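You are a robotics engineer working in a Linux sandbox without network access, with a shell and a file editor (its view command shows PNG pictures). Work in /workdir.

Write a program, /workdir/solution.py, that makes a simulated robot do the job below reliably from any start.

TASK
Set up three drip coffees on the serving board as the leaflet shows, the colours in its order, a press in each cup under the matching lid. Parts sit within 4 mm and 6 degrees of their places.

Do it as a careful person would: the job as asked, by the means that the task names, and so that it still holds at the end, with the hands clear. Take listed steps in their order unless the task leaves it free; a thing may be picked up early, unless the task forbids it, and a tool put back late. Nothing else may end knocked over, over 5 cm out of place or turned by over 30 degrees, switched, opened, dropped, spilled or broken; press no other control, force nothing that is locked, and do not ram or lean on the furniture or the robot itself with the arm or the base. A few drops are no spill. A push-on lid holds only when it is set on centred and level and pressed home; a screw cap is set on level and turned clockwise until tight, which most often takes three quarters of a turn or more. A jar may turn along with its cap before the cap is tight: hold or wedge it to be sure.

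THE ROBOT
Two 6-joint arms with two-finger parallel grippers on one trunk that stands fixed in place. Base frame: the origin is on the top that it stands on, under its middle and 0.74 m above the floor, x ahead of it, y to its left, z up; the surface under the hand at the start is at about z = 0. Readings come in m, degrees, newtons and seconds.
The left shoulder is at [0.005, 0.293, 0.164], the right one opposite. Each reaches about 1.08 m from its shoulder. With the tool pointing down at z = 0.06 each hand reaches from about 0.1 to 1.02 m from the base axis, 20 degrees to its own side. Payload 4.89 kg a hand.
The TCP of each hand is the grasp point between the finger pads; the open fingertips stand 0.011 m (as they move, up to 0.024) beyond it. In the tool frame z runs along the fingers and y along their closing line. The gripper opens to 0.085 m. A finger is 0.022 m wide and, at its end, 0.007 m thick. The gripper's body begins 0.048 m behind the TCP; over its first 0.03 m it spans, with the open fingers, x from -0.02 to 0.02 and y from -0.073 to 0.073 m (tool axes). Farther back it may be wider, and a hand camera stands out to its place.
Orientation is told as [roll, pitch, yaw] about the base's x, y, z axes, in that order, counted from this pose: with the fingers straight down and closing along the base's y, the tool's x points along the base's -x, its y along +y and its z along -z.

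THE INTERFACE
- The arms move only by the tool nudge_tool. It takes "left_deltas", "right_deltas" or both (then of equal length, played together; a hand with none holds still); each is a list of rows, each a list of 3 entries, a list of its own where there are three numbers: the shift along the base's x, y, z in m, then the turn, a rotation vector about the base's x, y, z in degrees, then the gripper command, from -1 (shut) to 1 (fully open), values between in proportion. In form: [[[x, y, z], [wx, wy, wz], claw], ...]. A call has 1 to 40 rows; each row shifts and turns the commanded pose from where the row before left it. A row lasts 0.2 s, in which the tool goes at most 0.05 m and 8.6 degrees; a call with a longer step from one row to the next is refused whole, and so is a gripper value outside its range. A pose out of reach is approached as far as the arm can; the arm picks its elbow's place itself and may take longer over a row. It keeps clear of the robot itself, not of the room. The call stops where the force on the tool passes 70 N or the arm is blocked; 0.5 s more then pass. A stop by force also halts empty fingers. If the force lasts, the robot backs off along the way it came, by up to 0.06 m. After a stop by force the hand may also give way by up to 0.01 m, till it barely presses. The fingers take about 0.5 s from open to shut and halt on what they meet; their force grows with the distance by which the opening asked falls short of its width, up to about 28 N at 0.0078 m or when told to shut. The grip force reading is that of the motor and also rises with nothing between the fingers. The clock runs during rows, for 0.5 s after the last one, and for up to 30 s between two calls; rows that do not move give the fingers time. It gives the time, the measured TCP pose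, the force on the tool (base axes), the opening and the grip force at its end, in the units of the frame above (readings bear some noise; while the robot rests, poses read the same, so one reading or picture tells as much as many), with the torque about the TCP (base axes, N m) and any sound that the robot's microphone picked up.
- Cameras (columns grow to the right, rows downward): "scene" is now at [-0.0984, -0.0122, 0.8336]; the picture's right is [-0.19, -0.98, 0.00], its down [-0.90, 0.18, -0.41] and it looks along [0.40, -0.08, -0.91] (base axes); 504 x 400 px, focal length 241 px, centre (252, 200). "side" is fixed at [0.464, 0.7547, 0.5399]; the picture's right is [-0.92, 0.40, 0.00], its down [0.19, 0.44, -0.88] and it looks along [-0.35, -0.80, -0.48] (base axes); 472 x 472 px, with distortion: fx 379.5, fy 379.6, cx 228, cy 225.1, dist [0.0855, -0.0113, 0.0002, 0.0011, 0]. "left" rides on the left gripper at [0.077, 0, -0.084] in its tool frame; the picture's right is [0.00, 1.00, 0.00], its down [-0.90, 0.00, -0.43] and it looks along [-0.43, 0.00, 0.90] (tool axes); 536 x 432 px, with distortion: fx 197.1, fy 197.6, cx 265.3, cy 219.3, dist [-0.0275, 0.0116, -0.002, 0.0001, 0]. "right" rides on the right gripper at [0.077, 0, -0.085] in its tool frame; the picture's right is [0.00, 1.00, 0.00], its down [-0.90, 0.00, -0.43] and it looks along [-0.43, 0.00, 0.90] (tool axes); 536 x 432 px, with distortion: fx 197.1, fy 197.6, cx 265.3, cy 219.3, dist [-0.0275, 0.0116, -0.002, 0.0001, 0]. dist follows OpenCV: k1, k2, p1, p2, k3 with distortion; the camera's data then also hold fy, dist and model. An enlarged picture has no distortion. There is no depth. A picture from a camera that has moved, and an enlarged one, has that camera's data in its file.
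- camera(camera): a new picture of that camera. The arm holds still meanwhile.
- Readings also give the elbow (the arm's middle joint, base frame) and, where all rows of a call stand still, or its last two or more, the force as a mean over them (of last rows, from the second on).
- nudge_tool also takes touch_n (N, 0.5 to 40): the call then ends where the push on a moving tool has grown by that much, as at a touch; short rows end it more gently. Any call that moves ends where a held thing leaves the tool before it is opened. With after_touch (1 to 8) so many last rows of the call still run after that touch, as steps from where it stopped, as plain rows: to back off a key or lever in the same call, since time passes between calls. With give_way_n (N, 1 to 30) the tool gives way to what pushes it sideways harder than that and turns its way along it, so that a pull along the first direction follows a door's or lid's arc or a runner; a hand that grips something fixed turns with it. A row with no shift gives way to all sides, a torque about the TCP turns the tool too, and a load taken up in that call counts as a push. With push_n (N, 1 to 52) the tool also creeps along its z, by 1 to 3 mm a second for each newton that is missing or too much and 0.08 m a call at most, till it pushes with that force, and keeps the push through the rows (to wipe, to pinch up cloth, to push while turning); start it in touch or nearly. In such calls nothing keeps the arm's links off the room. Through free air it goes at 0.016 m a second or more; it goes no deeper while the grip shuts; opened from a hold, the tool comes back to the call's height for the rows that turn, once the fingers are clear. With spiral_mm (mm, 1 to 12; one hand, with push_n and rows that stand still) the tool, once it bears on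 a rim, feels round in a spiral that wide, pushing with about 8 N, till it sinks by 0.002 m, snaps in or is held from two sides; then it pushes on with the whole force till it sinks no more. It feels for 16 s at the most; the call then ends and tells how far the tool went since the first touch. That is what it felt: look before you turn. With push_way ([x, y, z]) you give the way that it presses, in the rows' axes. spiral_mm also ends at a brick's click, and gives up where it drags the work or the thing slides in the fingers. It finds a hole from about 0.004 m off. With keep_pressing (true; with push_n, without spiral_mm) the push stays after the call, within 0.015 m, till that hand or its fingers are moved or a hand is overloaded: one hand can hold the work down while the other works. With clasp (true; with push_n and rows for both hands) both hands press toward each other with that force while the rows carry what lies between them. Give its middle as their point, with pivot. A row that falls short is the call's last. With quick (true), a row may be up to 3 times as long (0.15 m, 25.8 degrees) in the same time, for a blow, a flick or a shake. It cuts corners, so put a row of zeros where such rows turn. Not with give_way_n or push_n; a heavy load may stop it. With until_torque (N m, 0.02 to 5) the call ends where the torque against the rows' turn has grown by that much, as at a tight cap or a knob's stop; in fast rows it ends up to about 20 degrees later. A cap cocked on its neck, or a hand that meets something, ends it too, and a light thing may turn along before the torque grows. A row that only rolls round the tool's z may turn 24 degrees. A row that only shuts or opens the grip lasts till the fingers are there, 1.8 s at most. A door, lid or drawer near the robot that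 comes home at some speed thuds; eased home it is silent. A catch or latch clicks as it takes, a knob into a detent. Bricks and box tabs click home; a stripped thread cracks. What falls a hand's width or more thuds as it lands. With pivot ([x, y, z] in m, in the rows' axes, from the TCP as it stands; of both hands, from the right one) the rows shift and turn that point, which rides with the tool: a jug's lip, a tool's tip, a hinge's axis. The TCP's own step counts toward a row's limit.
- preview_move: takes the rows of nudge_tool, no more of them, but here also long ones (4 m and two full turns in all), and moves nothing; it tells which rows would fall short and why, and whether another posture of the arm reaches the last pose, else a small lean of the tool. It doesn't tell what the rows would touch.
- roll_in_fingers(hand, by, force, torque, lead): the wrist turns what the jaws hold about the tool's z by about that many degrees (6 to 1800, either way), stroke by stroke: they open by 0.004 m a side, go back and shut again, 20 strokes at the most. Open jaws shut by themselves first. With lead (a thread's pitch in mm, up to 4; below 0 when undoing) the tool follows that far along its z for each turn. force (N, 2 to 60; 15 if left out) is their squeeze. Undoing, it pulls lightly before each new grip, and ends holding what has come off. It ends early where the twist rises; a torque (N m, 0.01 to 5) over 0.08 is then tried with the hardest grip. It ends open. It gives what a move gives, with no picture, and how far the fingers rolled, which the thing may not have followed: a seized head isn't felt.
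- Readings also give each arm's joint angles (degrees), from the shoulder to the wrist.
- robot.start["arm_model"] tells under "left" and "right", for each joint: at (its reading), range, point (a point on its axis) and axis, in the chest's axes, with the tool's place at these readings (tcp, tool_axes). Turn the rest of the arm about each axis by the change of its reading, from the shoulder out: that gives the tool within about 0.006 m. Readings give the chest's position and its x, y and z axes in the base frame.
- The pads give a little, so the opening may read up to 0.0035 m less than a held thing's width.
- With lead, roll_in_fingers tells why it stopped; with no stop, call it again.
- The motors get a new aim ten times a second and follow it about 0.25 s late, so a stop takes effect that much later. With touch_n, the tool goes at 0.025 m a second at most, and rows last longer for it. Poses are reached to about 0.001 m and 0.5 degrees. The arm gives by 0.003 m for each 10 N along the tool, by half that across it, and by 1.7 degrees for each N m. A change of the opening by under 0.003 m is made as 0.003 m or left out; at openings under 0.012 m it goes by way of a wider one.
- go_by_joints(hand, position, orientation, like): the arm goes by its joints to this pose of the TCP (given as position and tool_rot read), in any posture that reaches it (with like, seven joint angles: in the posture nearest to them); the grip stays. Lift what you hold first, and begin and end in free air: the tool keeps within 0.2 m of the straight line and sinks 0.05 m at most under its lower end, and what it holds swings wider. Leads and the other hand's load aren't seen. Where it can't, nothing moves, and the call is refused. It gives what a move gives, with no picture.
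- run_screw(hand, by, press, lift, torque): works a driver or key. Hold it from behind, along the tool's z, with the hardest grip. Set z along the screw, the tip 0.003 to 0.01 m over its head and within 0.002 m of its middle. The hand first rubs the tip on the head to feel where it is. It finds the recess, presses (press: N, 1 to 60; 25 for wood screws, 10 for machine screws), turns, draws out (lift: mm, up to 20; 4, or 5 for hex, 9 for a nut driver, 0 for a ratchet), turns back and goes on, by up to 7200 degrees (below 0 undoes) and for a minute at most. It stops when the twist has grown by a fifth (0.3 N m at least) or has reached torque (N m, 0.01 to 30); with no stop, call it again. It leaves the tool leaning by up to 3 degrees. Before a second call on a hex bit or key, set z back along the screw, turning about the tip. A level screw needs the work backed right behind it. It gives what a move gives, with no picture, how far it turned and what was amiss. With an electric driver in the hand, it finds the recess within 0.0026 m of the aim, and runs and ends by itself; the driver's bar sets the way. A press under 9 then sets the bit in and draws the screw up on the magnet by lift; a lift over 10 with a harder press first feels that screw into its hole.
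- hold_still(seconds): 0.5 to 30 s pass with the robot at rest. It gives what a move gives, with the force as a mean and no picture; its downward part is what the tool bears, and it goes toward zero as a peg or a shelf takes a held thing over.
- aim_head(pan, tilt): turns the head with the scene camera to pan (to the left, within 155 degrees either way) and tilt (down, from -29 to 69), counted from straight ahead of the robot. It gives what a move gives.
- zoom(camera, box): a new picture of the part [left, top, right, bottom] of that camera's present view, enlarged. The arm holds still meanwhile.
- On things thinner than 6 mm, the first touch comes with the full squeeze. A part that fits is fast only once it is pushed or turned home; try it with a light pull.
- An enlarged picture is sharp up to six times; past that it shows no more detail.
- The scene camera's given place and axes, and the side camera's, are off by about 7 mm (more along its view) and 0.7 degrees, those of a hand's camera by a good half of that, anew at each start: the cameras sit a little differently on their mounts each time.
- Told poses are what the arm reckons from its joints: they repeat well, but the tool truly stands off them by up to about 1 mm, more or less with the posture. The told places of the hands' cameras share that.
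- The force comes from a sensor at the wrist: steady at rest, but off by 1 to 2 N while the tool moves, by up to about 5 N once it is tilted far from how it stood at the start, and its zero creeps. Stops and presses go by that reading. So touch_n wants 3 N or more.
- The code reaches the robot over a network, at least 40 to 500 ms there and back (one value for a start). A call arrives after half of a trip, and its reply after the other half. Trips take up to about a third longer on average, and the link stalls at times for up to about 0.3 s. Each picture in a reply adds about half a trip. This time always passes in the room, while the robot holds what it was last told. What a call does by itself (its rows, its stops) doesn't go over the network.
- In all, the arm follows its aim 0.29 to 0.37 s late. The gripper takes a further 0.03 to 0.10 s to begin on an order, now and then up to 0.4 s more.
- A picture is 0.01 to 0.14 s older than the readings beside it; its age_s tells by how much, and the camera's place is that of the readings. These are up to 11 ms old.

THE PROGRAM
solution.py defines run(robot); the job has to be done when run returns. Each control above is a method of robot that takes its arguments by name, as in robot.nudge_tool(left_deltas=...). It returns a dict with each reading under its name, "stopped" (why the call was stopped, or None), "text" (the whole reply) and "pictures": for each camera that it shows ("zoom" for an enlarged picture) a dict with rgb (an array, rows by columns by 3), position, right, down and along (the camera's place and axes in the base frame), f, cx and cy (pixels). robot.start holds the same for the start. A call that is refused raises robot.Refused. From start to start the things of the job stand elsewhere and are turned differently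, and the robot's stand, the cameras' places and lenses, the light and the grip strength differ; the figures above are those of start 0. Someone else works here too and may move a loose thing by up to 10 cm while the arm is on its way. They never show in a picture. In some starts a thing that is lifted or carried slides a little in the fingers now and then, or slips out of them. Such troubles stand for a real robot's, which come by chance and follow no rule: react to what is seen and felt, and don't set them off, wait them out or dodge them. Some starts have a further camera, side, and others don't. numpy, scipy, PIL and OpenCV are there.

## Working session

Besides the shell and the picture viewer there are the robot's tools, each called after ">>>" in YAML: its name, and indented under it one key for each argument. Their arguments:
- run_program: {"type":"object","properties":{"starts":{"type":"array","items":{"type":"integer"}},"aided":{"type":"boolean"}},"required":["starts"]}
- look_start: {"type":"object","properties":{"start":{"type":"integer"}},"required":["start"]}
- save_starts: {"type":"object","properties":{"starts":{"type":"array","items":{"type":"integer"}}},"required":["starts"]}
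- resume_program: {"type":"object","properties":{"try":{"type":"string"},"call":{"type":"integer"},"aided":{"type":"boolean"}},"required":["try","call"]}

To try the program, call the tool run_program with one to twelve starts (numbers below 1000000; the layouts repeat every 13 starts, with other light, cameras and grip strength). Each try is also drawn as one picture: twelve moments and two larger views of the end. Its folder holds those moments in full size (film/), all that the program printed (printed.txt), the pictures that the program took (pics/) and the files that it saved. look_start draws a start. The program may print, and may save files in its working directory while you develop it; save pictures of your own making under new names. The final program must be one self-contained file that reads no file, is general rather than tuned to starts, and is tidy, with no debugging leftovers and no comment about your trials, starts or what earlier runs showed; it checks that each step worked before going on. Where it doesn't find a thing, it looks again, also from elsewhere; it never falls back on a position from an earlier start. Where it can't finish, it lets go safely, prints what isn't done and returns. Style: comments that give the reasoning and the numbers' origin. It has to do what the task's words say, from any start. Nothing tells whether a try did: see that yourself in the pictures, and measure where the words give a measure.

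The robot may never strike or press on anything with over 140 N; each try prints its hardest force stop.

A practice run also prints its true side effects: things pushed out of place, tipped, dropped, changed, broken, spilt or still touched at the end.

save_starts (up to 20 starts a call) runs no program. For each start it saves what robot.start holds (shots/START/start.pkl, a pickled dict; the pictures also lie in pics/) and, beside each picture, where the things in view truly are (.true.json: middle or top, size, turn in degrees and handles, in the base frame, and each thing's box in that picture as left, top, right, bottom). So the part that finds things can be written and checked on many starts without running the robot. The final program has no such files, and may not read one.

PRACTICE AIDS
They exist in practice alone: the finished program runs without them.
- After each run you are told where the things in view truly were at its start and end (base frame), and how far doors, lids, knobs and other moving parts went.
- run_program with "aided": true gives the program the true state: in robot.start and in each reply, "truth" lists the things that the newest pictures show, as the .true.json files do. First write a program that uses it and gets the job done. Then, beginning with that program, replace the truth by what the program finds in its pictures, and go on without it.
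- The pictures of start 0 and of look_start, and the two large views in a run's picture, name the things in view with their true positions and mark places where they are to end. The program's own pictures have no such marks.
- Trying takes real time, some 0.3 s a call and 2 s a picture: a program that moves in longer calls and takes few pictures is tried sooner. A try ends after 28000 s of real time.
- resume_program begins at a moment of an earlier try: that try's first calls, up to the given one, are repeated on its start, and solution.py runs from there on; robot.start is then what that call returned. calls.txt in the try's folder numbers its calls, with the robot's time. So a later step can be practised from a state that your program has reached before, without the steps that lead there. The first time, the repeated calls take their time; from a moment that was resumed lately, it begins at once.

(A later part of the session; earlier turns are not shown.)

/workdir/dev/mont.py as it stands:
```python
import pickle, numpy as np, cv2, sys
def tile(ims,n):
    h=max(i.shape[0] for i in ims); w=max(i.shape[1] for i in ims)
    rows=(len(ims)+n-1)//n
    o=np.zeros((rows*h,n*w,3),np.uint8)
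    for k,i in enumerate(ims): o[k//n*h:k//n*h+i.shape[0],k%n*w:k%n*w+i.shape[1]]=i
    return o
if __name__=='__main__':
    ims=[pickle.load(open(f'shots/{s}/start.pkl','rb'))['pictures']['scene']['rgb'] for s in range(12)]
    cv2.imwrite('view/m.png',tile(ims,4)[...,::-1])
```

View /workdir/view/m.png

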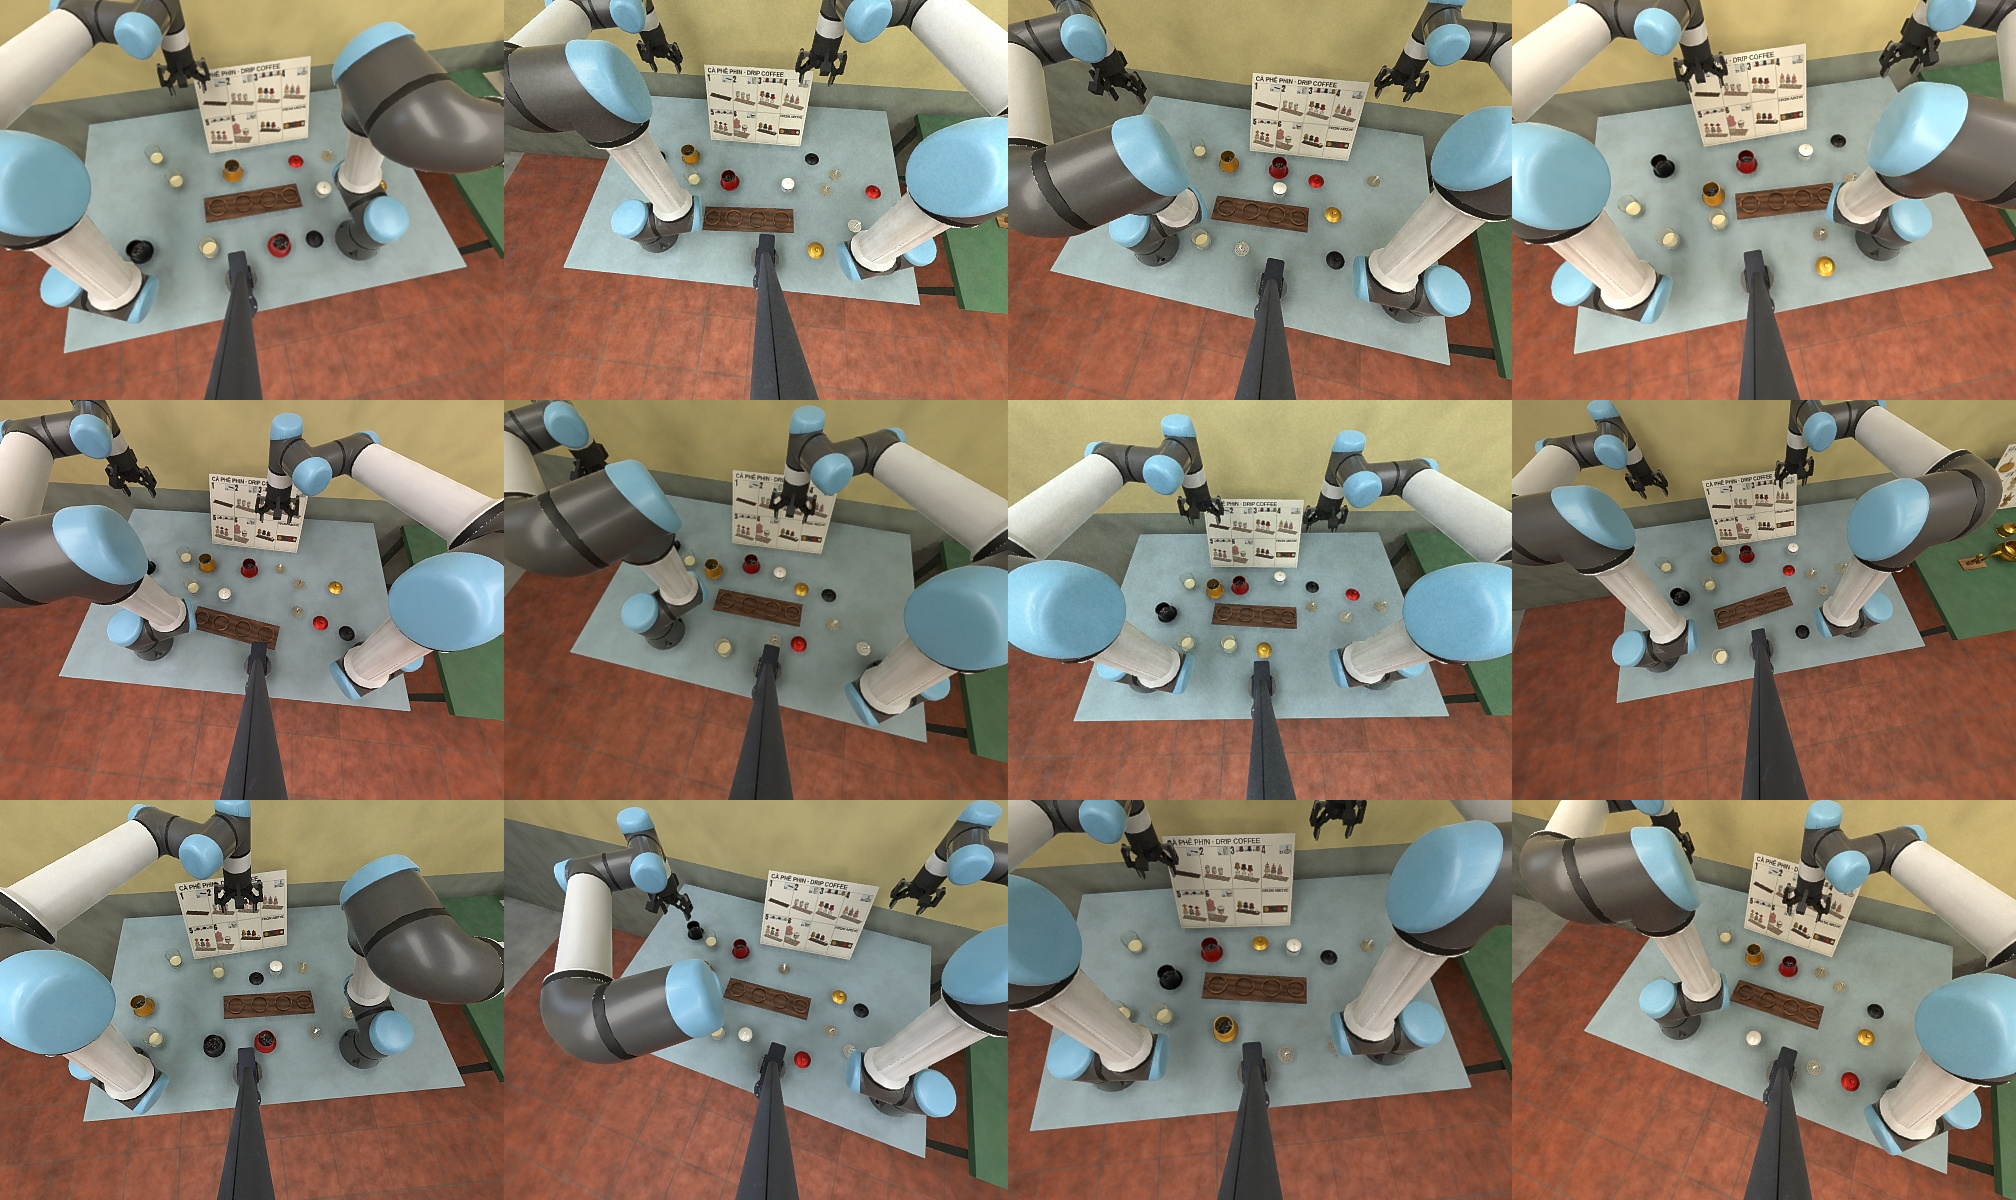

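```bash
cd /workdir; cat > solution.py <<'E'
import numpy as np, cv2, pickle
def proj(p,X):
    d=np.asarray(X)-p['position']; z=d@p['along']
    return np.array([p['cx']+p['f']*(d@p['right'])/z, p['cy']+p['f']*(d@p['down'])/z])
def run(robot):
    s=robot.start
    print(s.keys())
    T=s['truth']
    print(type(T), T if not isinstance(T,list) else T[:2])
    r=robot.nudge_tool(left_deltas=[[[0,0.03,0.01],[0,0,0],1]]*10, right_deltas=[[[0.02,0.01,0],[0,0,0],1]]*10)
    print(r['text']); print(r['pictures'].keys())
    r=robot.camera(camera='scene'); print(r['text'])
    p=r['pictures']['scene']
    for t in r['truth']:
        if 'box' in t and t['name']=='leaflet':
            b=t['box']
            r=robot.zoom(camera='scene',box=[b[0]-2,b[1]-2,b[2]+2,b[3]+2]); print(r['text'], {k:(v if k!='rgb' else v.shape) for k,v in r['pictures']['zoom'].items()})
            w=(b[2]-b[0])/2; h=(b[3]-b[1])/2
            for i in range(2):
                for j in range(2):
                    robot.zoom(camera='scene',box=[int(b[0]+j*w-3),int(b[1]+i*h-3),int(b[0]+j*w+w+3),int(b[1]+i*h+h+3)])
            break
    r=robot.camera(camera='side')
    for t in r['truth']:
        if 'box' in t and t['name'] in('gold phin cup','serving board','red phin lid','phin press','sugar pot','coffee glass'):
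            b=t['box']; c=((b[0]+b[2])//2,(b[1]+b[3])//2); h=max(30,(b[2]-b[0])//2+3,(b[3]-b[1])//2+3)
            robot.zoom(camera='side',box=[c[0]-h,c[1]-h,c[0]+h,c[1]+h])
E
```

```text
(no output)
```

>>> run_program:
  starts: [0]
  aided: true

```text
start 0: the program ran to its end; ended at 3 s after 3 calls; force stops 0; side effects: none; picture: runs/002_start0/film.png
truly, at the start (base frame, m): serving board middle [0.267, -0.089, 0.01], turned -91.0 degrees; coffee glass middle [0.523, 0.252, 0.039], turned -136.0 degrees; gold phin cup middle [0.403, -0.036, 0.032], turned -134.0 degrees; phin press middle [0.413, -0.428, 0.023], turned -4.0 degrees; gold phin lid middle [0.243, -0.577, 0.019], turned 49.0 degrees; coffee glass middle [0.401, 0.18, 0.039], turned 109.0 degrees; black phin cup middle [0.156, 0.317, 0.032], turned -84.0 degrees; phin press middle [0.266, -0.446, 0.023], turned 77.0 degrees; black phin lid middle [0.087, -0.274, 0.019], turned 97.0 degrees; coffee glass middle [0.117, 0.086, 0.039], turned -10.0 degrees; red phin cup middle [0.087, -0.147, 0.032], turned 50.0 degrees; phin press middle [0.398, -0.628, 0.023], turned 58.0 degrees; red phin lid middle [0.411, -0.295, 0.019], turned -46.0 degrees; sugar pot middle [0.258, -0.354, 0.031], turned 126.0 degrees; leaflet middle [0.616, -0.167, 0.133], turned -90.0 degrees; burner ear middle [0.241, -1.126, 0.05], turned 90.0 degrees
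truly, at the end (base frame, m): serving board middle [0.267, -0.089, 0.01], turned -91.0 degrees; coffee glass middle [0.523, 0.252, 0.039], turned -136.0 degrees; gold phin cup middle [0.403, -0.036, 0.032], turned -134.0 degrees; phin press middle [0.413, -0.428, 0.023], turned -4.0 degrees; gold phin lid middle [0.243, -0.577, 0.019], turned 49.0 degrees; coffee glass middle [0.401, 0.18, 0.039], turned 109.0 degrees; black phin cup middle [0.156, 0.317, 0.032], turned -84.0 degrees; phin press middle [0.266, -0.446, 0.023], turned 77.0 degrees; black phin lid middle [0.087, -0.274, 0.019], turned 97.0 degrees; coffee glass middle [0.117, 0.086, 0.039], turned -10.0 degrees; red phin cup middle [0.087, -0.147, 0.032], turned 50.0 degrees; phin press middle [0.398, -0.628, 0.023], turned 58.0 degrees; red phin lid middle [0.411, -0.295, 0.019], turned -46.0 degrees; sugar pot middle [0.258, -0.354, 0.031], turned 126.0 degrees
dict_keys(['stopped', 'text', 'time_s', 'left_position', 'left_tool_rot', 'left_contact_force', 'left_wrist_torque', 'left_grip_width', 'left_finger_force', 'left_joint angles', 'left_elbow', 'right_position', 'right_tool_rot', 'right_contact_force', 'right_wrist_torque', 'right_grip_width', 'right_finger_force', 'right_joint angles', 'right_elbow', 'chest position', 'chest axes', 'head pan, tilt', 'truth', 'pictures', 'arm_model'])
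<class 'list'> [{'name': 'serving board', 'centre': [0.267, -0.089, 0.01], 'size': [0.36, 0.1, 0.02], 'yaw': -91.0, 'tilt': 0, 'foot_top_z': [0.0, 0.02]}, {'name': 'coffee glass', 'centre': [0.523, 0.252, 0.039], 'size': [0.059, 0.059, 0.078], 'yaw': -136.0, 'tilt': 0, 'foot_top_z': [0.0, 0.078]}]
time_s: 2.7
left_position: [0.5579, 0.3578, 0.3869]
left_tool_rot: [-0.2, -0.1, 0.0]
left_contact_force: [0.1, -0.4, -0.7]
left_wrist_torque: [0.06, 0.04, -0.01]
left_grip_width: 0.0853
left_finger_force: 0.0
left_joint angles: [-8.4, -0.9, 0.0, 85.0, 84.2, 89.8, -8.4]
left_elbow: [0.054, 0.4118, 0.589]
right_position: [0.4247, -0.6675, 0.3168]
right_tool_rot: [0.0, 0.2, 0.0]
right_contact_force: [-0.3, 0.5, 0.1]
right_wrist_torque: [-0.09, -0.05, -0.01]
right_grip_width: 0.0853
right_finger_force: 0.1
right_joint angles: [-51.8, -9.6, 0.0, 103.1, 93.5, 90.1, -51.8]
right_elbow: [0.0219, -0.3599, 0.583]
left joints allow a turn about the tool's z of: [160.0, -180.0]
right joints allow a turn about the tool's z of: [220.0, -120.0]
chest position: [0.0, 0.0003, 0.1641]
chest axes: [[1.0, 0.0001, 0.0], [-0.0001, 1.0, 0.0], [0.0, 0.0, 1.0]]
head pan, tilt: [-11.2, 65.9]
dict_keys([])
taken
```

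```bash
cd /workdir; ls -R runs | head -40; cat runs/002_start0/calls.txt; cat > solution.py <<'E'
import numpy as np, cv2, pickle
def proj(p,X):
    d=np.asarray(X)-p['position']; z=d@p['along']
    return np.array([p['cx']+p['f']*(d@p['right'])/z, p['cy']+p['f']*(d@p['down'])/z])
def run(robot):
    s=robot.start
    r=robot.nudge_tool(left_deltas=[[[0,0.03,0.01],[0,0,0],1]]*10, right_deltas=[[[0.02,0.01,0],[0,0,0],1]]*10)
    r=robot.camera(camera='scene'); print(r['text'])
    p=r['pictures']['scene']
    for t in r['truth']:
        if t['name']=='leaflet':
            c=proj(p,t['centre']); b=[int(c[0]-62),int(c[1]-52),int(c[0]+62),int(c[1]+52)]
            r=robot.zoom(camera='scene',box=b); print(r['text'], {k:(v if k!='rgb' else v.shape) for k,v in r['pictures']['zoom'].items()})
            w=(b[2]-b[0])/2; h=(b[3]-b[1])/2
            for i in range(2):
                for j in range(2):
                    r=robot.zoom(camera='scene',box=[int(b[0]+j*w-3),int(b[1]+i*h-3),int(b[0]+j*w+w+3),int(b[1]+i*h+h+3)])
                    print(r['text'], {k:(v if k!='rgb' else v.shape) for k,v in r['pictures']['zoom'].items()})
            break
    r=robot.camera(camera='side'); p=r['pictures']['side']
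    for t in r['truth']:
        if t['name'] in('gold phin cup','serving board','red phin lid','phin press','sugar pot','coffee glass'):
            c=proj(p,t['centre']); h=50 if t['name']=='serving board' else 35
            try: robot.zoom(camera='side',box=[int(c[0]-h),int(c[1]-h),int(c[0]+h),int(c[1]+h)])
            except robot.Refused as e: print(e)
E
```

```text
runs:
002_start0

runs/002_start0:
calls.txt
film
film.png
pics
printed.txt
solution.py

runs/002_start0/film:
00_0s.png
01_0s.png
02_0s.png
03_3s.png
04_3s.png
05_3s.png
06_3s.png
07_3s.png
08_3s.png
09_3s.png
10_3s.png
11_3s.png

runs/002_start0/pics:
000_left.json
000_left.png
000_right.json
000_right.png
000_scene.json
000_scene.png
000_side.json
000_side.png
002_scene.json
002_scene.png
003_side.json
003_side.png
1 2.7 s nudge_tool
2 2.8 s camera
3 3.0 s camera
```

>>> run_program:
  starts: [0]
  aided: true

```text
start 0: the program ran to its end; ended at 5 s after 13 calls; force stops 0; side effects: none; picture: runs/003_start0/film.png
truly, at the start (base frame, m): serving board middle [0.267, -0.089, 0.01], turned -91.0 degrees; coffee glass middle [0.523, 0.252, 0.039], turned -136.0 degrees; gold phin cup middle [0.403, -0.036, 0.032], turned -134.0 degrees; phin press middle [0.413, -0.428, 0.023], turned -4.0 degrees; gold phin lid middle [0.243, -0.577, 0.019], turned 49.0 degrees; coffee glass middle [0.401, 0.18, 0.039], turned 109.0 degrees; black phin cup middle [0.156, 0.317, 0.032], turned -84.0 degrees; phin press middle [0.266, -0.446, 0.023], turned 77.0 degrees; black phin lid middle [0.087, -0.274, 0.019], turned 97.0 degrees; coffee glass middle [0.117, 0.086, 0.039], turned -10.0 degrees; red phin cup middle [0.087, -0.147, 0.032], turned 50.0 degrees; phin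 press middle [0.398, -0.628, 0.023], turned 58.0 degrees; red phin lid middle [0.411, -0.295, 0.019], turned -46.0 degrees; sugar pot middle [0.258, -0.354, 0.031], turned 126.0 degrees; leaflet middle [0.616, -0.167, 0.133], turned -90.0 degrees; burner ear middle [0.241, -1.126, 0.05], turned 90.0 degrees
truly, at the end (base frame, m): serving board middle [0.267, -0.089, 0.01], turned -91.0 degrees; coffee glass middle [0.523, 0.252, 0.039], turned -136.0 degrees; gold phin cup middle [0.403, -0.036, 0.032], turned -134.0 degrees; phin press middle [0.413, -0.428, 0.023], turned -4.0 degrees; gold phin lid middle [0.243, -0.577, 0.019], turned 49.0 degrees; coffee glass middle [0.401, 0.18, 0.039], turned 109.0 degrees; black phin cup middle [0.156, 0.317, 0.032], turned -84.0 degrees; phin press middle [0.266, -0.446, 0.023], turned 77.0 degrees; black phin lid middle [0.087, -0.274, 0.019], turned 97.0 degrees; coffee glass middle [0.117, 0.086, 0.039], turned -10.0 degrees; red phin cup middle [0.087, -0.147, 0.032], turned 50.0 degrees; phin press middle [0.398, -0.628, 0.023], turned 58.0 degrees; red phin lid middle [0.411, -0.295, 0.019], turned -46.0 degrees; sugar pot middle [0.258, -0.354, 0.031], turned 126.0 degrees
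taken
```

```bash
cd /workdir; sed -i "0,/for t in r\['truth'\]/s//for t in s['truth']/" solution.py; ls runs/003_start0/pics; python3 - <<'E'
import sys; sys.path.insert(0,'dev')
from mont import tile
import cv2,glob
ims=[cv2.imread(f) for f in sorted(glob.glob('runs/003_start0/pics/*zoom.png'))]
print([i.shape for i in ims])
cv2.imwrite('view/m.png',tile(ims,4))
E
```

```text
000_left.json
000_left.png
000_right.json
000_right.png
000_scene.json
000_scene.png
000_side.json
000_side.png
002_scene.json
002_scene.png
003_side.json
003_side.png
004_zoom.json
004_zoom.png
005_zoom.json
005_zoom.png
006_zoom.json
006_zoom.png
007_zoom.json
007_zoom.png
008_zoom.json
008_zoom.png
009_zoom.json
009_zoom.png
010_zoom.json
010_zoom.png
011_zoom.json
011_zoom.png
012_zoom.json
012_zoom.png
013_zoom.json
013_zoom.png
[(472, 472, 3), (472, 472, 3), (472, 472, 3), (472, 472, 3), (472, 472, 3), (472, 472, 3), (472, 472, 3), (472, 472, 3), (472, 472, 3), (472, 472, 3)]
```

View /workdir/view/m.png

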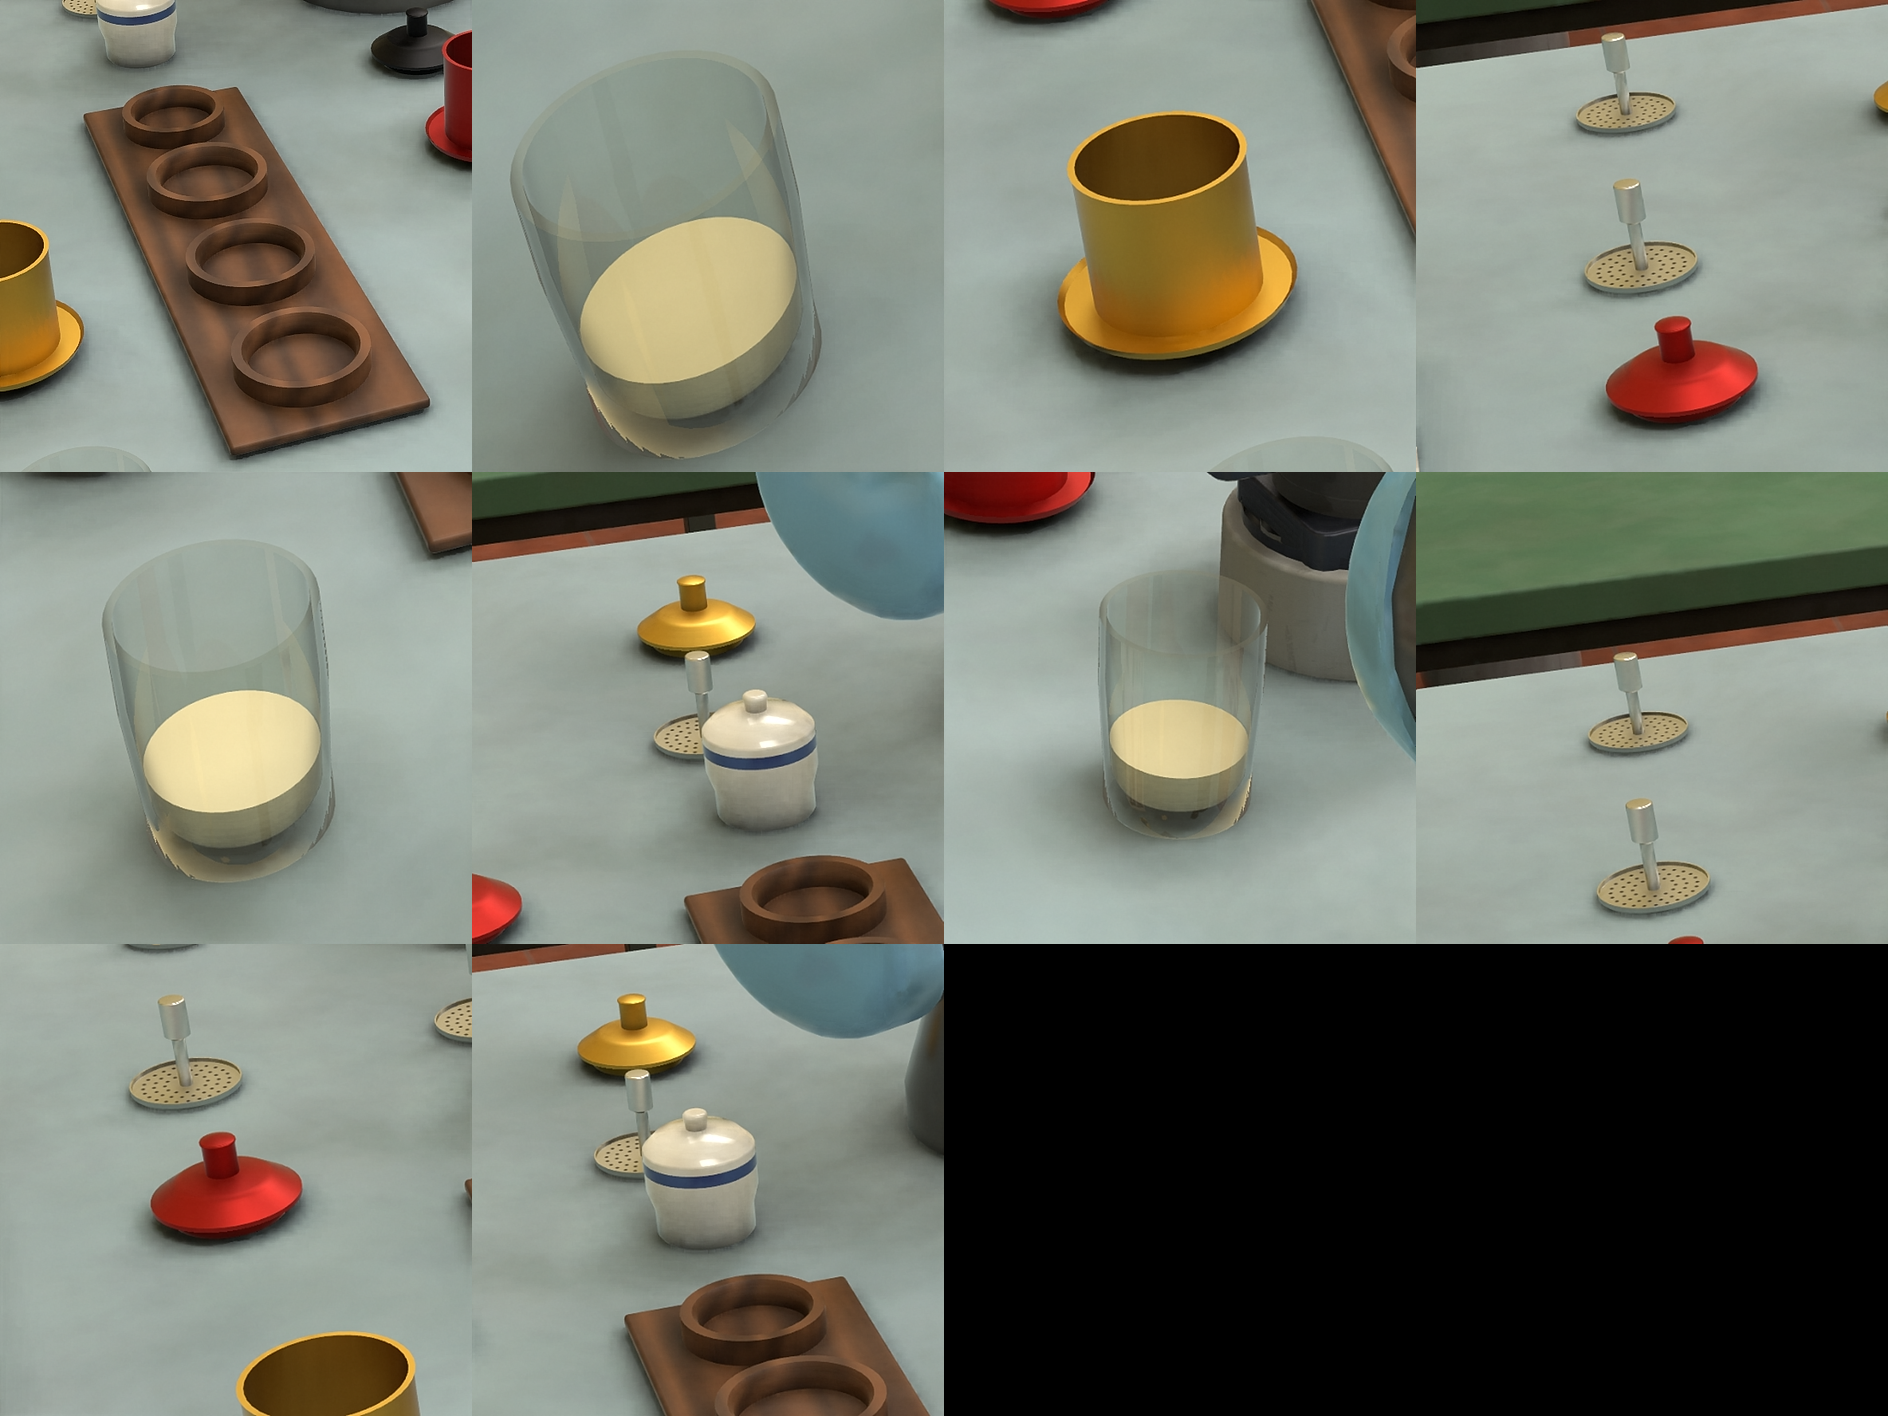

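>>> run_program:
  starts: [0]
  aided: true

```text
start 0: the program ran to its end; ended at 6 s after 18 calls; force stops 0; side effects: none; picture: runs/004_start0/film.png
truly, at the start (base frame, m): serving board middle [0.267, -0.089, 0.01], turned -91.0 degrees; coffee glass middle [0.523, 0.252, 0.039], turned -136.0 degrees; gold phin cup middle [0.403, -0.036, 0.032], turned -134.0 degrees; phin press middle [0.413, -0.428, 0.023], turned -4.0 degrees; gold phin lid middle [0.243, -0.577, 0.019], turned 49.0 degrees; coffee glass middle [0.401, 0.18, 0.039], turned 109.0 degrees; black phin cup middle [0.156, 0.317, 0.032], turned -84.0 degrees; phin press middle [0.266, -0.446, 0.023], turned 77.0 degrees; black phin lid middle [0.087, -0.274, 0.019], turned 97.0 degrees; coffee glass middle [0.117, 0.086, 0.039], turned -10.0 degrees; red phin cup middle [0.087, -0.147, 0.032], turned 50.0 degrees; phin press middle [0.398, -0.628, 0.023], turned 58.0 degrees; red phin lid middle [0.411, -0.295, 0.019], turned -46.0 degrees; sugar pot middle [0.258, -0.354, 0.031], turned 126.0 degrees; leaflet middle [0.616, -0.167, 0.133], turned -90.0 degrees; burner ear middle [0.241, -1.126, 0.05], turned 90.0 degrees
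truly, at the end (base frame, m): serving board middle [0.267, -0.089, 0.01], turned -91.0 degrees; coffee glass middle [0.523, 0.252, 0.039], turned -136.0 degrees; gold phin cup middle [0.403, -0.036, 0.032], turned -134.0 degrees; phin press middle [0.413, -0.428, 0.023], turned -4.0 degrees; gold phin lid middle [0.243, -0.577, 0.019], turned 49.0 degrees; coffee glass middle [0.401, 0.18, 0.039], turned 109.0 degrees; black phin cup middle [0.156, 0.317, 0.032], turned -84.0 degrees; phin press middle [0.266, -0.446, 0.023], turned 77.0 degrees; black phin lid middle [0.087, -0.274, 0.019], turned 97.0 degrees; coffee glass middle [0.117, 0.086, 0.039], turned -10.0 degrees; red phin cup middle [0.087, -0.147, 0.032], turned 50.0 degrees; phin press middle [0.398, -0.628, 0.023], turned 58.0 degrees; red phin lid middle [0.411, -0.295, 0.019], turned -46.0 degrees; sugar pot middle [0.258, -0.354, 0.031], turned 126.0 degrees
taken
3.85 times; it has an f, cx and cy of its own {'position': array([-0.0984, -0.0122,  0.8336]), 'right': array([-0.1943, -0.9809,  0.    ]), 'down': array([-0.8958,  0.1774, -0.4076]), 'along': array([ 0.3998, -0.0792, -0.9132]), 'f': 926.2, 'cx': 240.5, 'cy': 580.8, 'age_s': 0.049, 'rgb': (400, 504, 3)}
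6.90 times; it has an f, cx and cy of its own {'position': array([-0.0984, -0.0122,  0.8336]), 'right': array([-0.1943, -0.9809,  0.    ]), 'down': array([-0.8958,  0.1775, -0.4076]), 'along': array([ 0.3998, -0.0792, -0.9132]), 'f': 1660.7, 'cx': 445.1, 'cy': 1062.1, 'age_s': 0.03, 'rgb': (400, 504, 3)}
6.90 times; it has an f, cx and cy of its own {'position': array([-0.0984, -0.0122,  0.8336]), 'right': array([-0.1944, -0.9809,  0.    ]), 'down': array([-0.8958,  0.1775, -0.4076]), 'along': array([ 0.3998, -0.0792, -0.9132]), 'f': 1660.7, 'cx': 17.5, 'cy': 1062.1, 'age_s': 0.034, 'rgb': (400, 504, 3)}
6.90 times; it has an f, cx and cy of its own {'position': array([-0.0984, -0.0122,  0.8336]), 'right': array([-0.1944, -0.9809,  0.    ]), 'down': array([-0.8958,  0.1775, -0.4076]), 'along': array([ 0.3998, -0.0792, -0.9132]), 'f': 1660.7, 'cx': 445.1, 'cy': 703.4, 'age_s': 0.038, 'rgb': (400, 504, 3)}
6.90 times; it has an f, cx and cy of its own {'position': array([-0.0984, -0.0122,  0.8336]), 'right': array([-0.1944, -0.9809,  0.    ]), 'down': array([-0.8958,  0.1775, -0.4076]), 'along': array([ 0.3998, -0.0792, -0.9132]), 'f': 1660.7, 'cx': 17.5, 'cy': 703.4, 'age_s': 0.043, 'rgb': (400, 504, 3)}
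```

```bash
cd /workdir; python3 - <<'E'
import sys; sys.path.insert(0,'dev')
from mont import tile
import cv2,glob
ims=[cv2.imread(f) for f in sorted(glob.glob('runs/004_start0/pics/*zoom.png'))][:5]
cv2.imwrite('view/m.png',cv2.resize(tile(ims[1:],2),None,fx=1.7,fy=1.7,interpolation=cv2.INTER_CUBIC))
E
```

```text
(no output)
```

View /workdir/view/m.png

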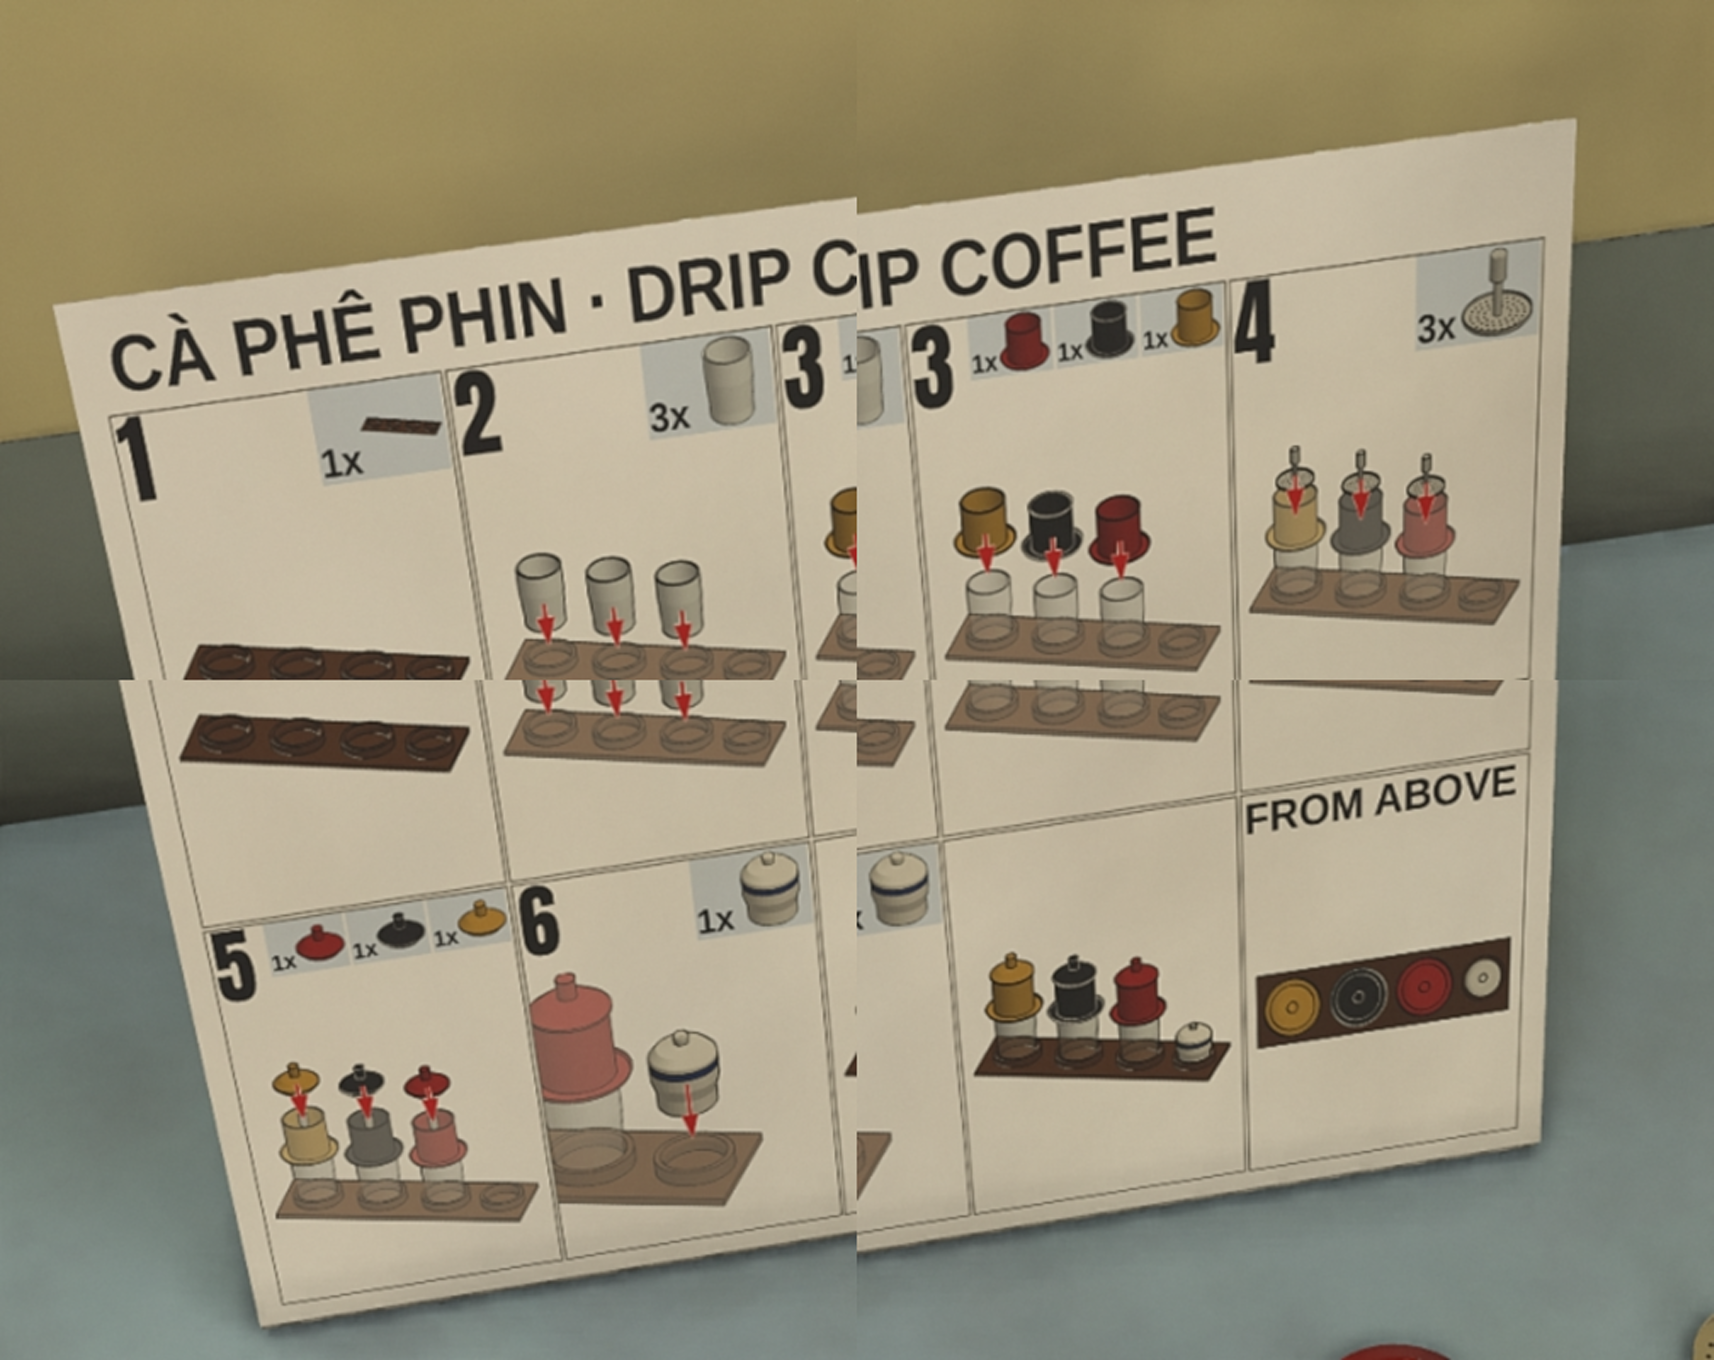

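View /workdir/runs/004_start0/film.png

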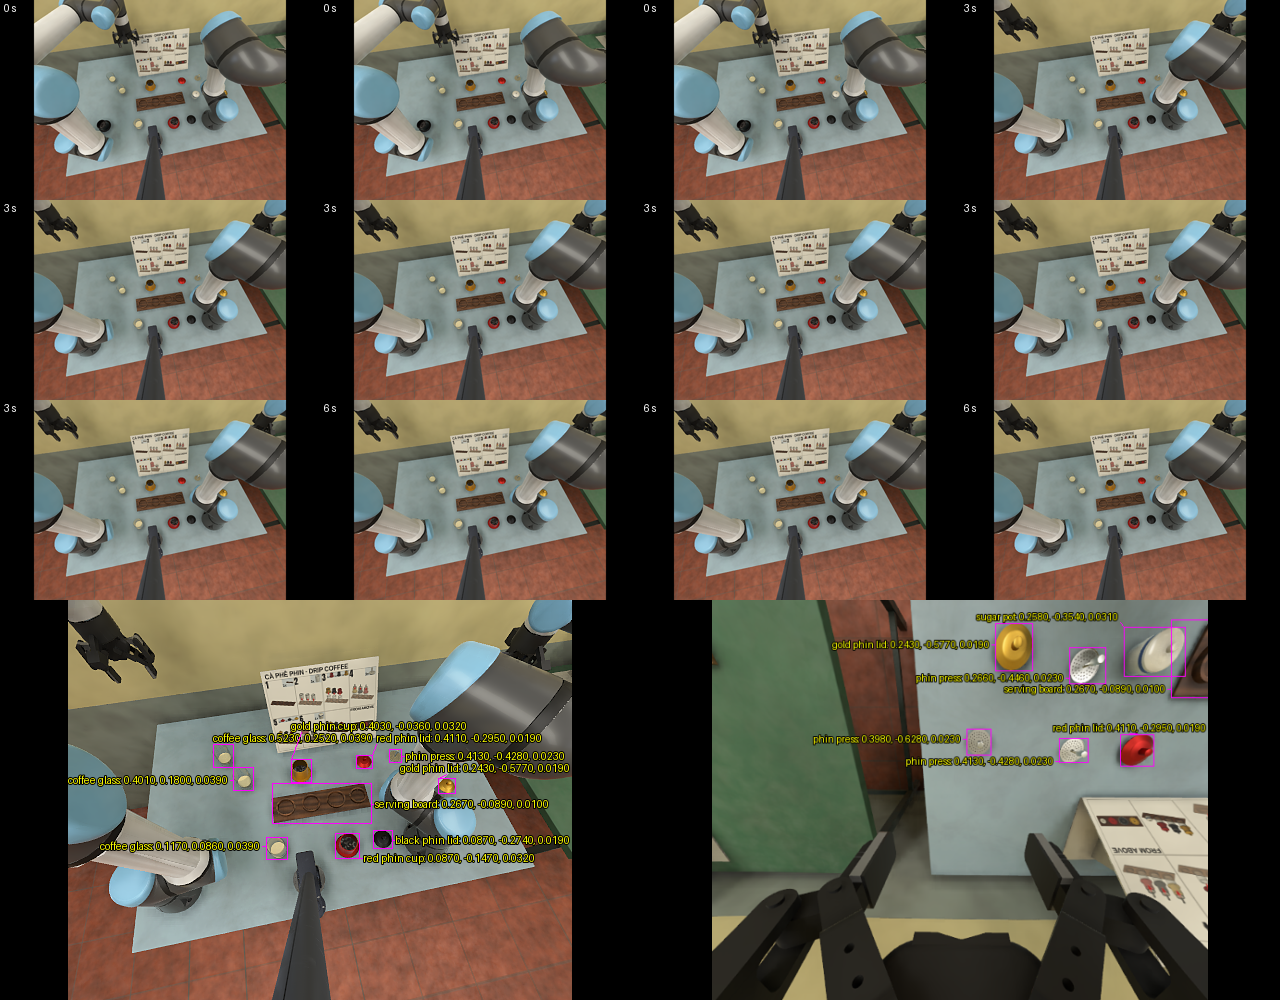

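```bash
cd /workdir; cat > dev/exp_base.py <<'E'
import numpy as np, cv2, pickle, os
from scipy.spatial.transform import Rotation as Rot
np.set_printoptions(precision=4,suppress=True)
def proj(p,X):
    d=np.asarray(X)-p['position']; z=d@p['along']
    return np.array([p['cx']+p['f']*(d@p['right'])/z, p['cy']+p['f']*(d@p['down'])/z])
class B:
    def __init__(s,robot): s.robot=robot; s.r=robot.start; s.g={'left':1,'right':1}
    def pose(s,h): return np.array(s.r[h+'_position']), Rot.from_euler('xyz',s.r[h+'_tool_rot'],degrees=True)
    def rows(s,h,p,R,step=0.04,astep=8):
        p0,R0=s.pose(h); d=np.array(p)-p0; w=(R*R0.inv()).as_rotvec(degrees=True)
        n=max(1,int(np.ceil(max(np.linalg.norm(d)/step,np.linalg.norm(w)/astep))))
        return [[list(d/n),list(w/n),s.g[h]]]*n
    def go(s,h,p,yaw=0,pitch=0,step=0.04,**k):
        R=Rot.from_euler('xyz',[0,pitch,yaw],degrees=True)
        rows=s.rows(h,p,R,step)
        for i in range(0,len(rows),40):
            s.r=s.robot.nudge_tool(**{h+'_deltas':rows[i:i+40]},**k)
            if s.r['stopped']: break
        s.say(h,f'go {np.array(p)} {yaw}')
    def say(s,h,m):
        r=s.r; print(f"{r['time_s']} {h} {m} -> {r[h+'_position']} {r[h+'_tool_rot']} F{r[h+'_contact_force']} T{r[h+'_wrist_torque']} w{r[h+'_grip_width']} {r[h+'_finger_force']} {r['stopped']}", [l for l in r['text'].split('\n') if 'sound' in l or 'hear' in l])
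    def grip(s,h,w):
        s.g[h]=float(np.clip(w/0.085*2-1,-1,1))
        s.r=s.robot.nudge_tool(**{h+'_deltas':[[[0,0,0],[0,0,0],s.g[h]]]}); s.say(h,f'grip {w}')
    def zoomat(s,cam,X,half):
        p=s.robot.camera(camera=cam)['pictures'][cam] if cam in('left','right') else s.robot.start['pictures'][cam]
        c=proj(p,X); return s.robot.zoom(camera=cam,box=[int(c[0]-half),int(c[1]-half),int(c[0]+half),int(c[1]+half)])
E
cat dev/exp_base.py > solution.py; cat >> solution.py <<'E'
def run(robot):
    b=B(robot)
    T={}
    for t in robot.start['truth']: T.setdefault(t['name'],[]).append(np.array(t['centre']))
    h='left'
    b.go(h,[0.4,0.1,0.33])
    for i in range(3):
        b.r=robot.nudge_tool(left_deltas=[[[0,0,0],[0,0,0],1]]); b.say(h,'zero')
    b.go(h,[0.4,0.1,0.33]); b.go(h,[0.4,0.1,0.33])
    print(robot.preview_move(left_deltas=[[[0.156-0.4,0.317-0.1,-0.1],[0,0,0],1]])['text'])
    r=robot.preview_move(left_deltas=[[[-0.02,0.02,-0.01],[0,0,0],1]]*20); print(r)
    for name,z in (('gold phin cup',0.052),('red phin lid',0.031),('coffee glass',0.062),('sugar pot',0.04)):
        c=T[name][1 if name=='coffee glass' else 0]
        if name=='sugar pot': continue
        b.go(h,[c[0],c[1],0.2]); b.go(h,[c[0],c[1],z]); b.go(h,[c[0],c[1],z]); 
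        robot.camera(camera=h)
        b.grip(h,0); print(b.r['text'])
        b.go(h,[c[0],c[1],0.25]); b.r=robot.hold_still(seconds=1); b.say(h,'hold')
        robot.camera(camera=h)
        P=np.array([0.36,0.47,0.52])
        b.go(h,P,yaw=-20)
        b.zoomat('side',P+[0,0,0.03-z],70)
        b.go(h,[c[0],c[1],0.25]); b.go(h,[c[0],c[1],z+0.02]); b.go(h,[c[0],c[1],z-0.01],step=0.004,touch_n=4); print(b.r['text'])
        b.grip(h,0.085); b.go(h,[c[0],c[1],0.25])
E
```

```text
(no output)
```

>>> run_program:
  starts: [0]
  aided: true

```text
start 0: the program crashed; ended at 46 s after 33 calls; force stops 0; side effects: phin lid2 is still touched; picture: runs/005_start0/film.png
truly, at the start (base frame, m): serving board middle [0.267, -0.089, 0.01], turned -91.0 degrees; coffee glass middle [0.523, 0.252, 0.039], turned -136.0 degrees; gold phin cup middle [0.403, -0.036, 0.032], turned -134.0 degrees; phin press middle [0.413, -0.428, 0.023], turned -4.0 degrees; gold phin lid middle [0.243, -0.577, 0.019], turned 49.0 degrees; coffee glass middle [0.401, 0.18, 0.039], turned 109.0 degrees; black phin cup middle [0.156, 0.317, 0.032], turned -84.0 degrees; phin press middle [0.266, -0.446, 0.023], turned 77.0 degrees; black phin lid middle [0.087, -0.274, 0.019], turned 97.0 degrees; coffee glass middle [0.117, 0.086, 0.039], turned -10.0 degrees; red phin cup middle [0.087, -0.147, 0.032], turned 50.0 degrees; phin press middle [0.398, -0.628, 0.023], turned 58.0 degrees; red phin lid middle [0.411, -0.295, 0.019], turned -46.0 degrees; sugar pot middle [0.258, -0.354, 0.031], turned 126.0 degrees; leaflet middle [0.616, -0.167, 0.133], turned -90.0 degrees; burner ear middle [0.241, -1.126, 0.05], turned 90.0 degrees
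truly, at the end (base frame, m): serving board middle [0.267, -0.089, 0.01], turned -91.0 degrees; coffee glass middle [0.523, 0.252, 0.039], turned -136.0 degrees; gold phin cup middle [0.404, -0.036, 0.032], turned -135.0 degrees; phin press middle [0.413, -0.428, 0.023], turned -4.0 degrees; gold phin lid middle [0.243, -0.577, 0.019], turned 49.0 degrees; coffee glass middle [0.401, 0.18, 0.039], turned 109.0 degrees; black phin cup middle [0.156, 0.317, 0.032], turned -84.0 degrees; phin press middle [0.266, -0.446, 0.023], turned 77.0 degrees; black phin lid middle [0.087, -0.274, 0.019], turned 97.0 degrees; coffee glass middle [0.117, 0.086, 0.039], turned -10.0 degrees; red phin cup middle [0.087, -0.147, 0.032], turned 50.0 degrees; phin press middle [0.398, -0.628, 0.023], turned 58.0 degrees; red phin lid middle [0.359, 0.469, 0.493], turned -65.0 degrees; sugar pot middle [0.258, -0.354, 0.031], turned 126.0 degrees; burner ear middle [0.241, -1.126, 0.05], turned 90.0 degrees
, -0.1] F[0.1, 0.2, 0.3] T[-0.01, 0.03, 0.01] w0.085 0.1 None []
35.3 left go [ 0.411 -0.295  0.031] 0 -> [0.4107, -0.2947, 0.0315] [-0.2, 0.1, 0.4] F[0.3, 0.0, -0.2] T[0.01, 0.05, 0.01] w0.085 0.0 None []
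37.2 left grip 0 -> [0.4117, -0.2963, 0.0437] [-0.7, -0.6, 0.4] F[0.2, 0.7, 22.7] T[0.15, 0.1, 0.01] w0.0137 28.2 None []
time_s: 37.2
left_position: [0.4117, -0.2963, 0.0437]
left_tool_rot: [-0.7, -0.6, 0.4]
left_contact_force: [0.2, 0.7, 22.7]
left_mean force: [-0.1, 0.73, 15.95]
left_wrist_torque: [0.15, 0.1, 0.01]
left_grip_width: 0.0137
left_finger_force: 28.2
left_joint angles: [54.2, 49.5, 0.0, 63.9, 114.3, 90.1, 54.6]
left_elbow: [0.2431, 0.1539, 0.44]
right_position: [0.2248, -0.7678, 0.3173]
right_tool_rot: [0.0, 0.0, 0.0]
right_contact_force: [-0.2, 0.0, 0.1]
right_mean force: [-0.14, 0.25, 0.17]
right_wrist_torque: [0.0, -0.03, 0.0]
right_grip_width: 0.0853
right_finger_force: 0.1
right_joint angles: [-85.0, -18.0, 0.0, 109.3, 91.3, 90.0, -85.0]
right_elbow: [0.0561, -0.2891, 0.568]
left joints allow a turn about the tool's z of: [230.0, -120.0]
chest position: [0.0, 0.0003, 0.1641]
chest axes: [[1.0, 0.0, 0.0003], [0.0, 1.0, -0.0002], [-0.0003, 0.0002, 1.0]]
head pan, tilt: [-11.2, 65.9]
39.2 left go [ 0.411 -0.295  0.25 ] 0 -> [0.4101, -0.293, 0.2371] [0.6, 0.4, -0.1] F[0.4, 0.0, -0.9] T[0.01, 0.07, 0.0] w0.0137 27.6 None []
40.8 left hold -> [0.4101, -0.2932, 0.2376] [0.5, 0.4, -0.1] F[0.4, 0.1, -0.9] T[0.0, 0.07, -0.03] w0.0137 27.6 None []
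45.9 left go [0.36 0.47 0.52] -20 -> [0.3594, 0.4686, 0.5184] [-0.4, 0.1, -19.9] F[0.4, -0.6, -0.4] T[0.11, 0.06, -0.01] w0.0137 27.5 None []
Traceback (most recent call last):
  File "solution.py", line 50, in run
    b.zoomat('side',P+[0,0,0.03-z],70)
    ~~~~~~~~^^^^^^^^^^^^^^^^^^^^^^^^^^
  File "solution.py", line 28, in zoomat
    c=proj(p,X); return s.robot.zoom(camera=cam,box=[int(c[0]-half),int(c[1]-half),int(c[0]+half),int(c[1]+half)])
                        ~~~~~~~~~~~~^^^^^^^^^^^^^^^^^^^^^^^^^^^^^^^^^^^^^^^^^^^^^^^^^^^^^^^^^^^^^^^^^^^^^^^^^^^^^^
Refused: -21 is not a number from 0 to 472
```

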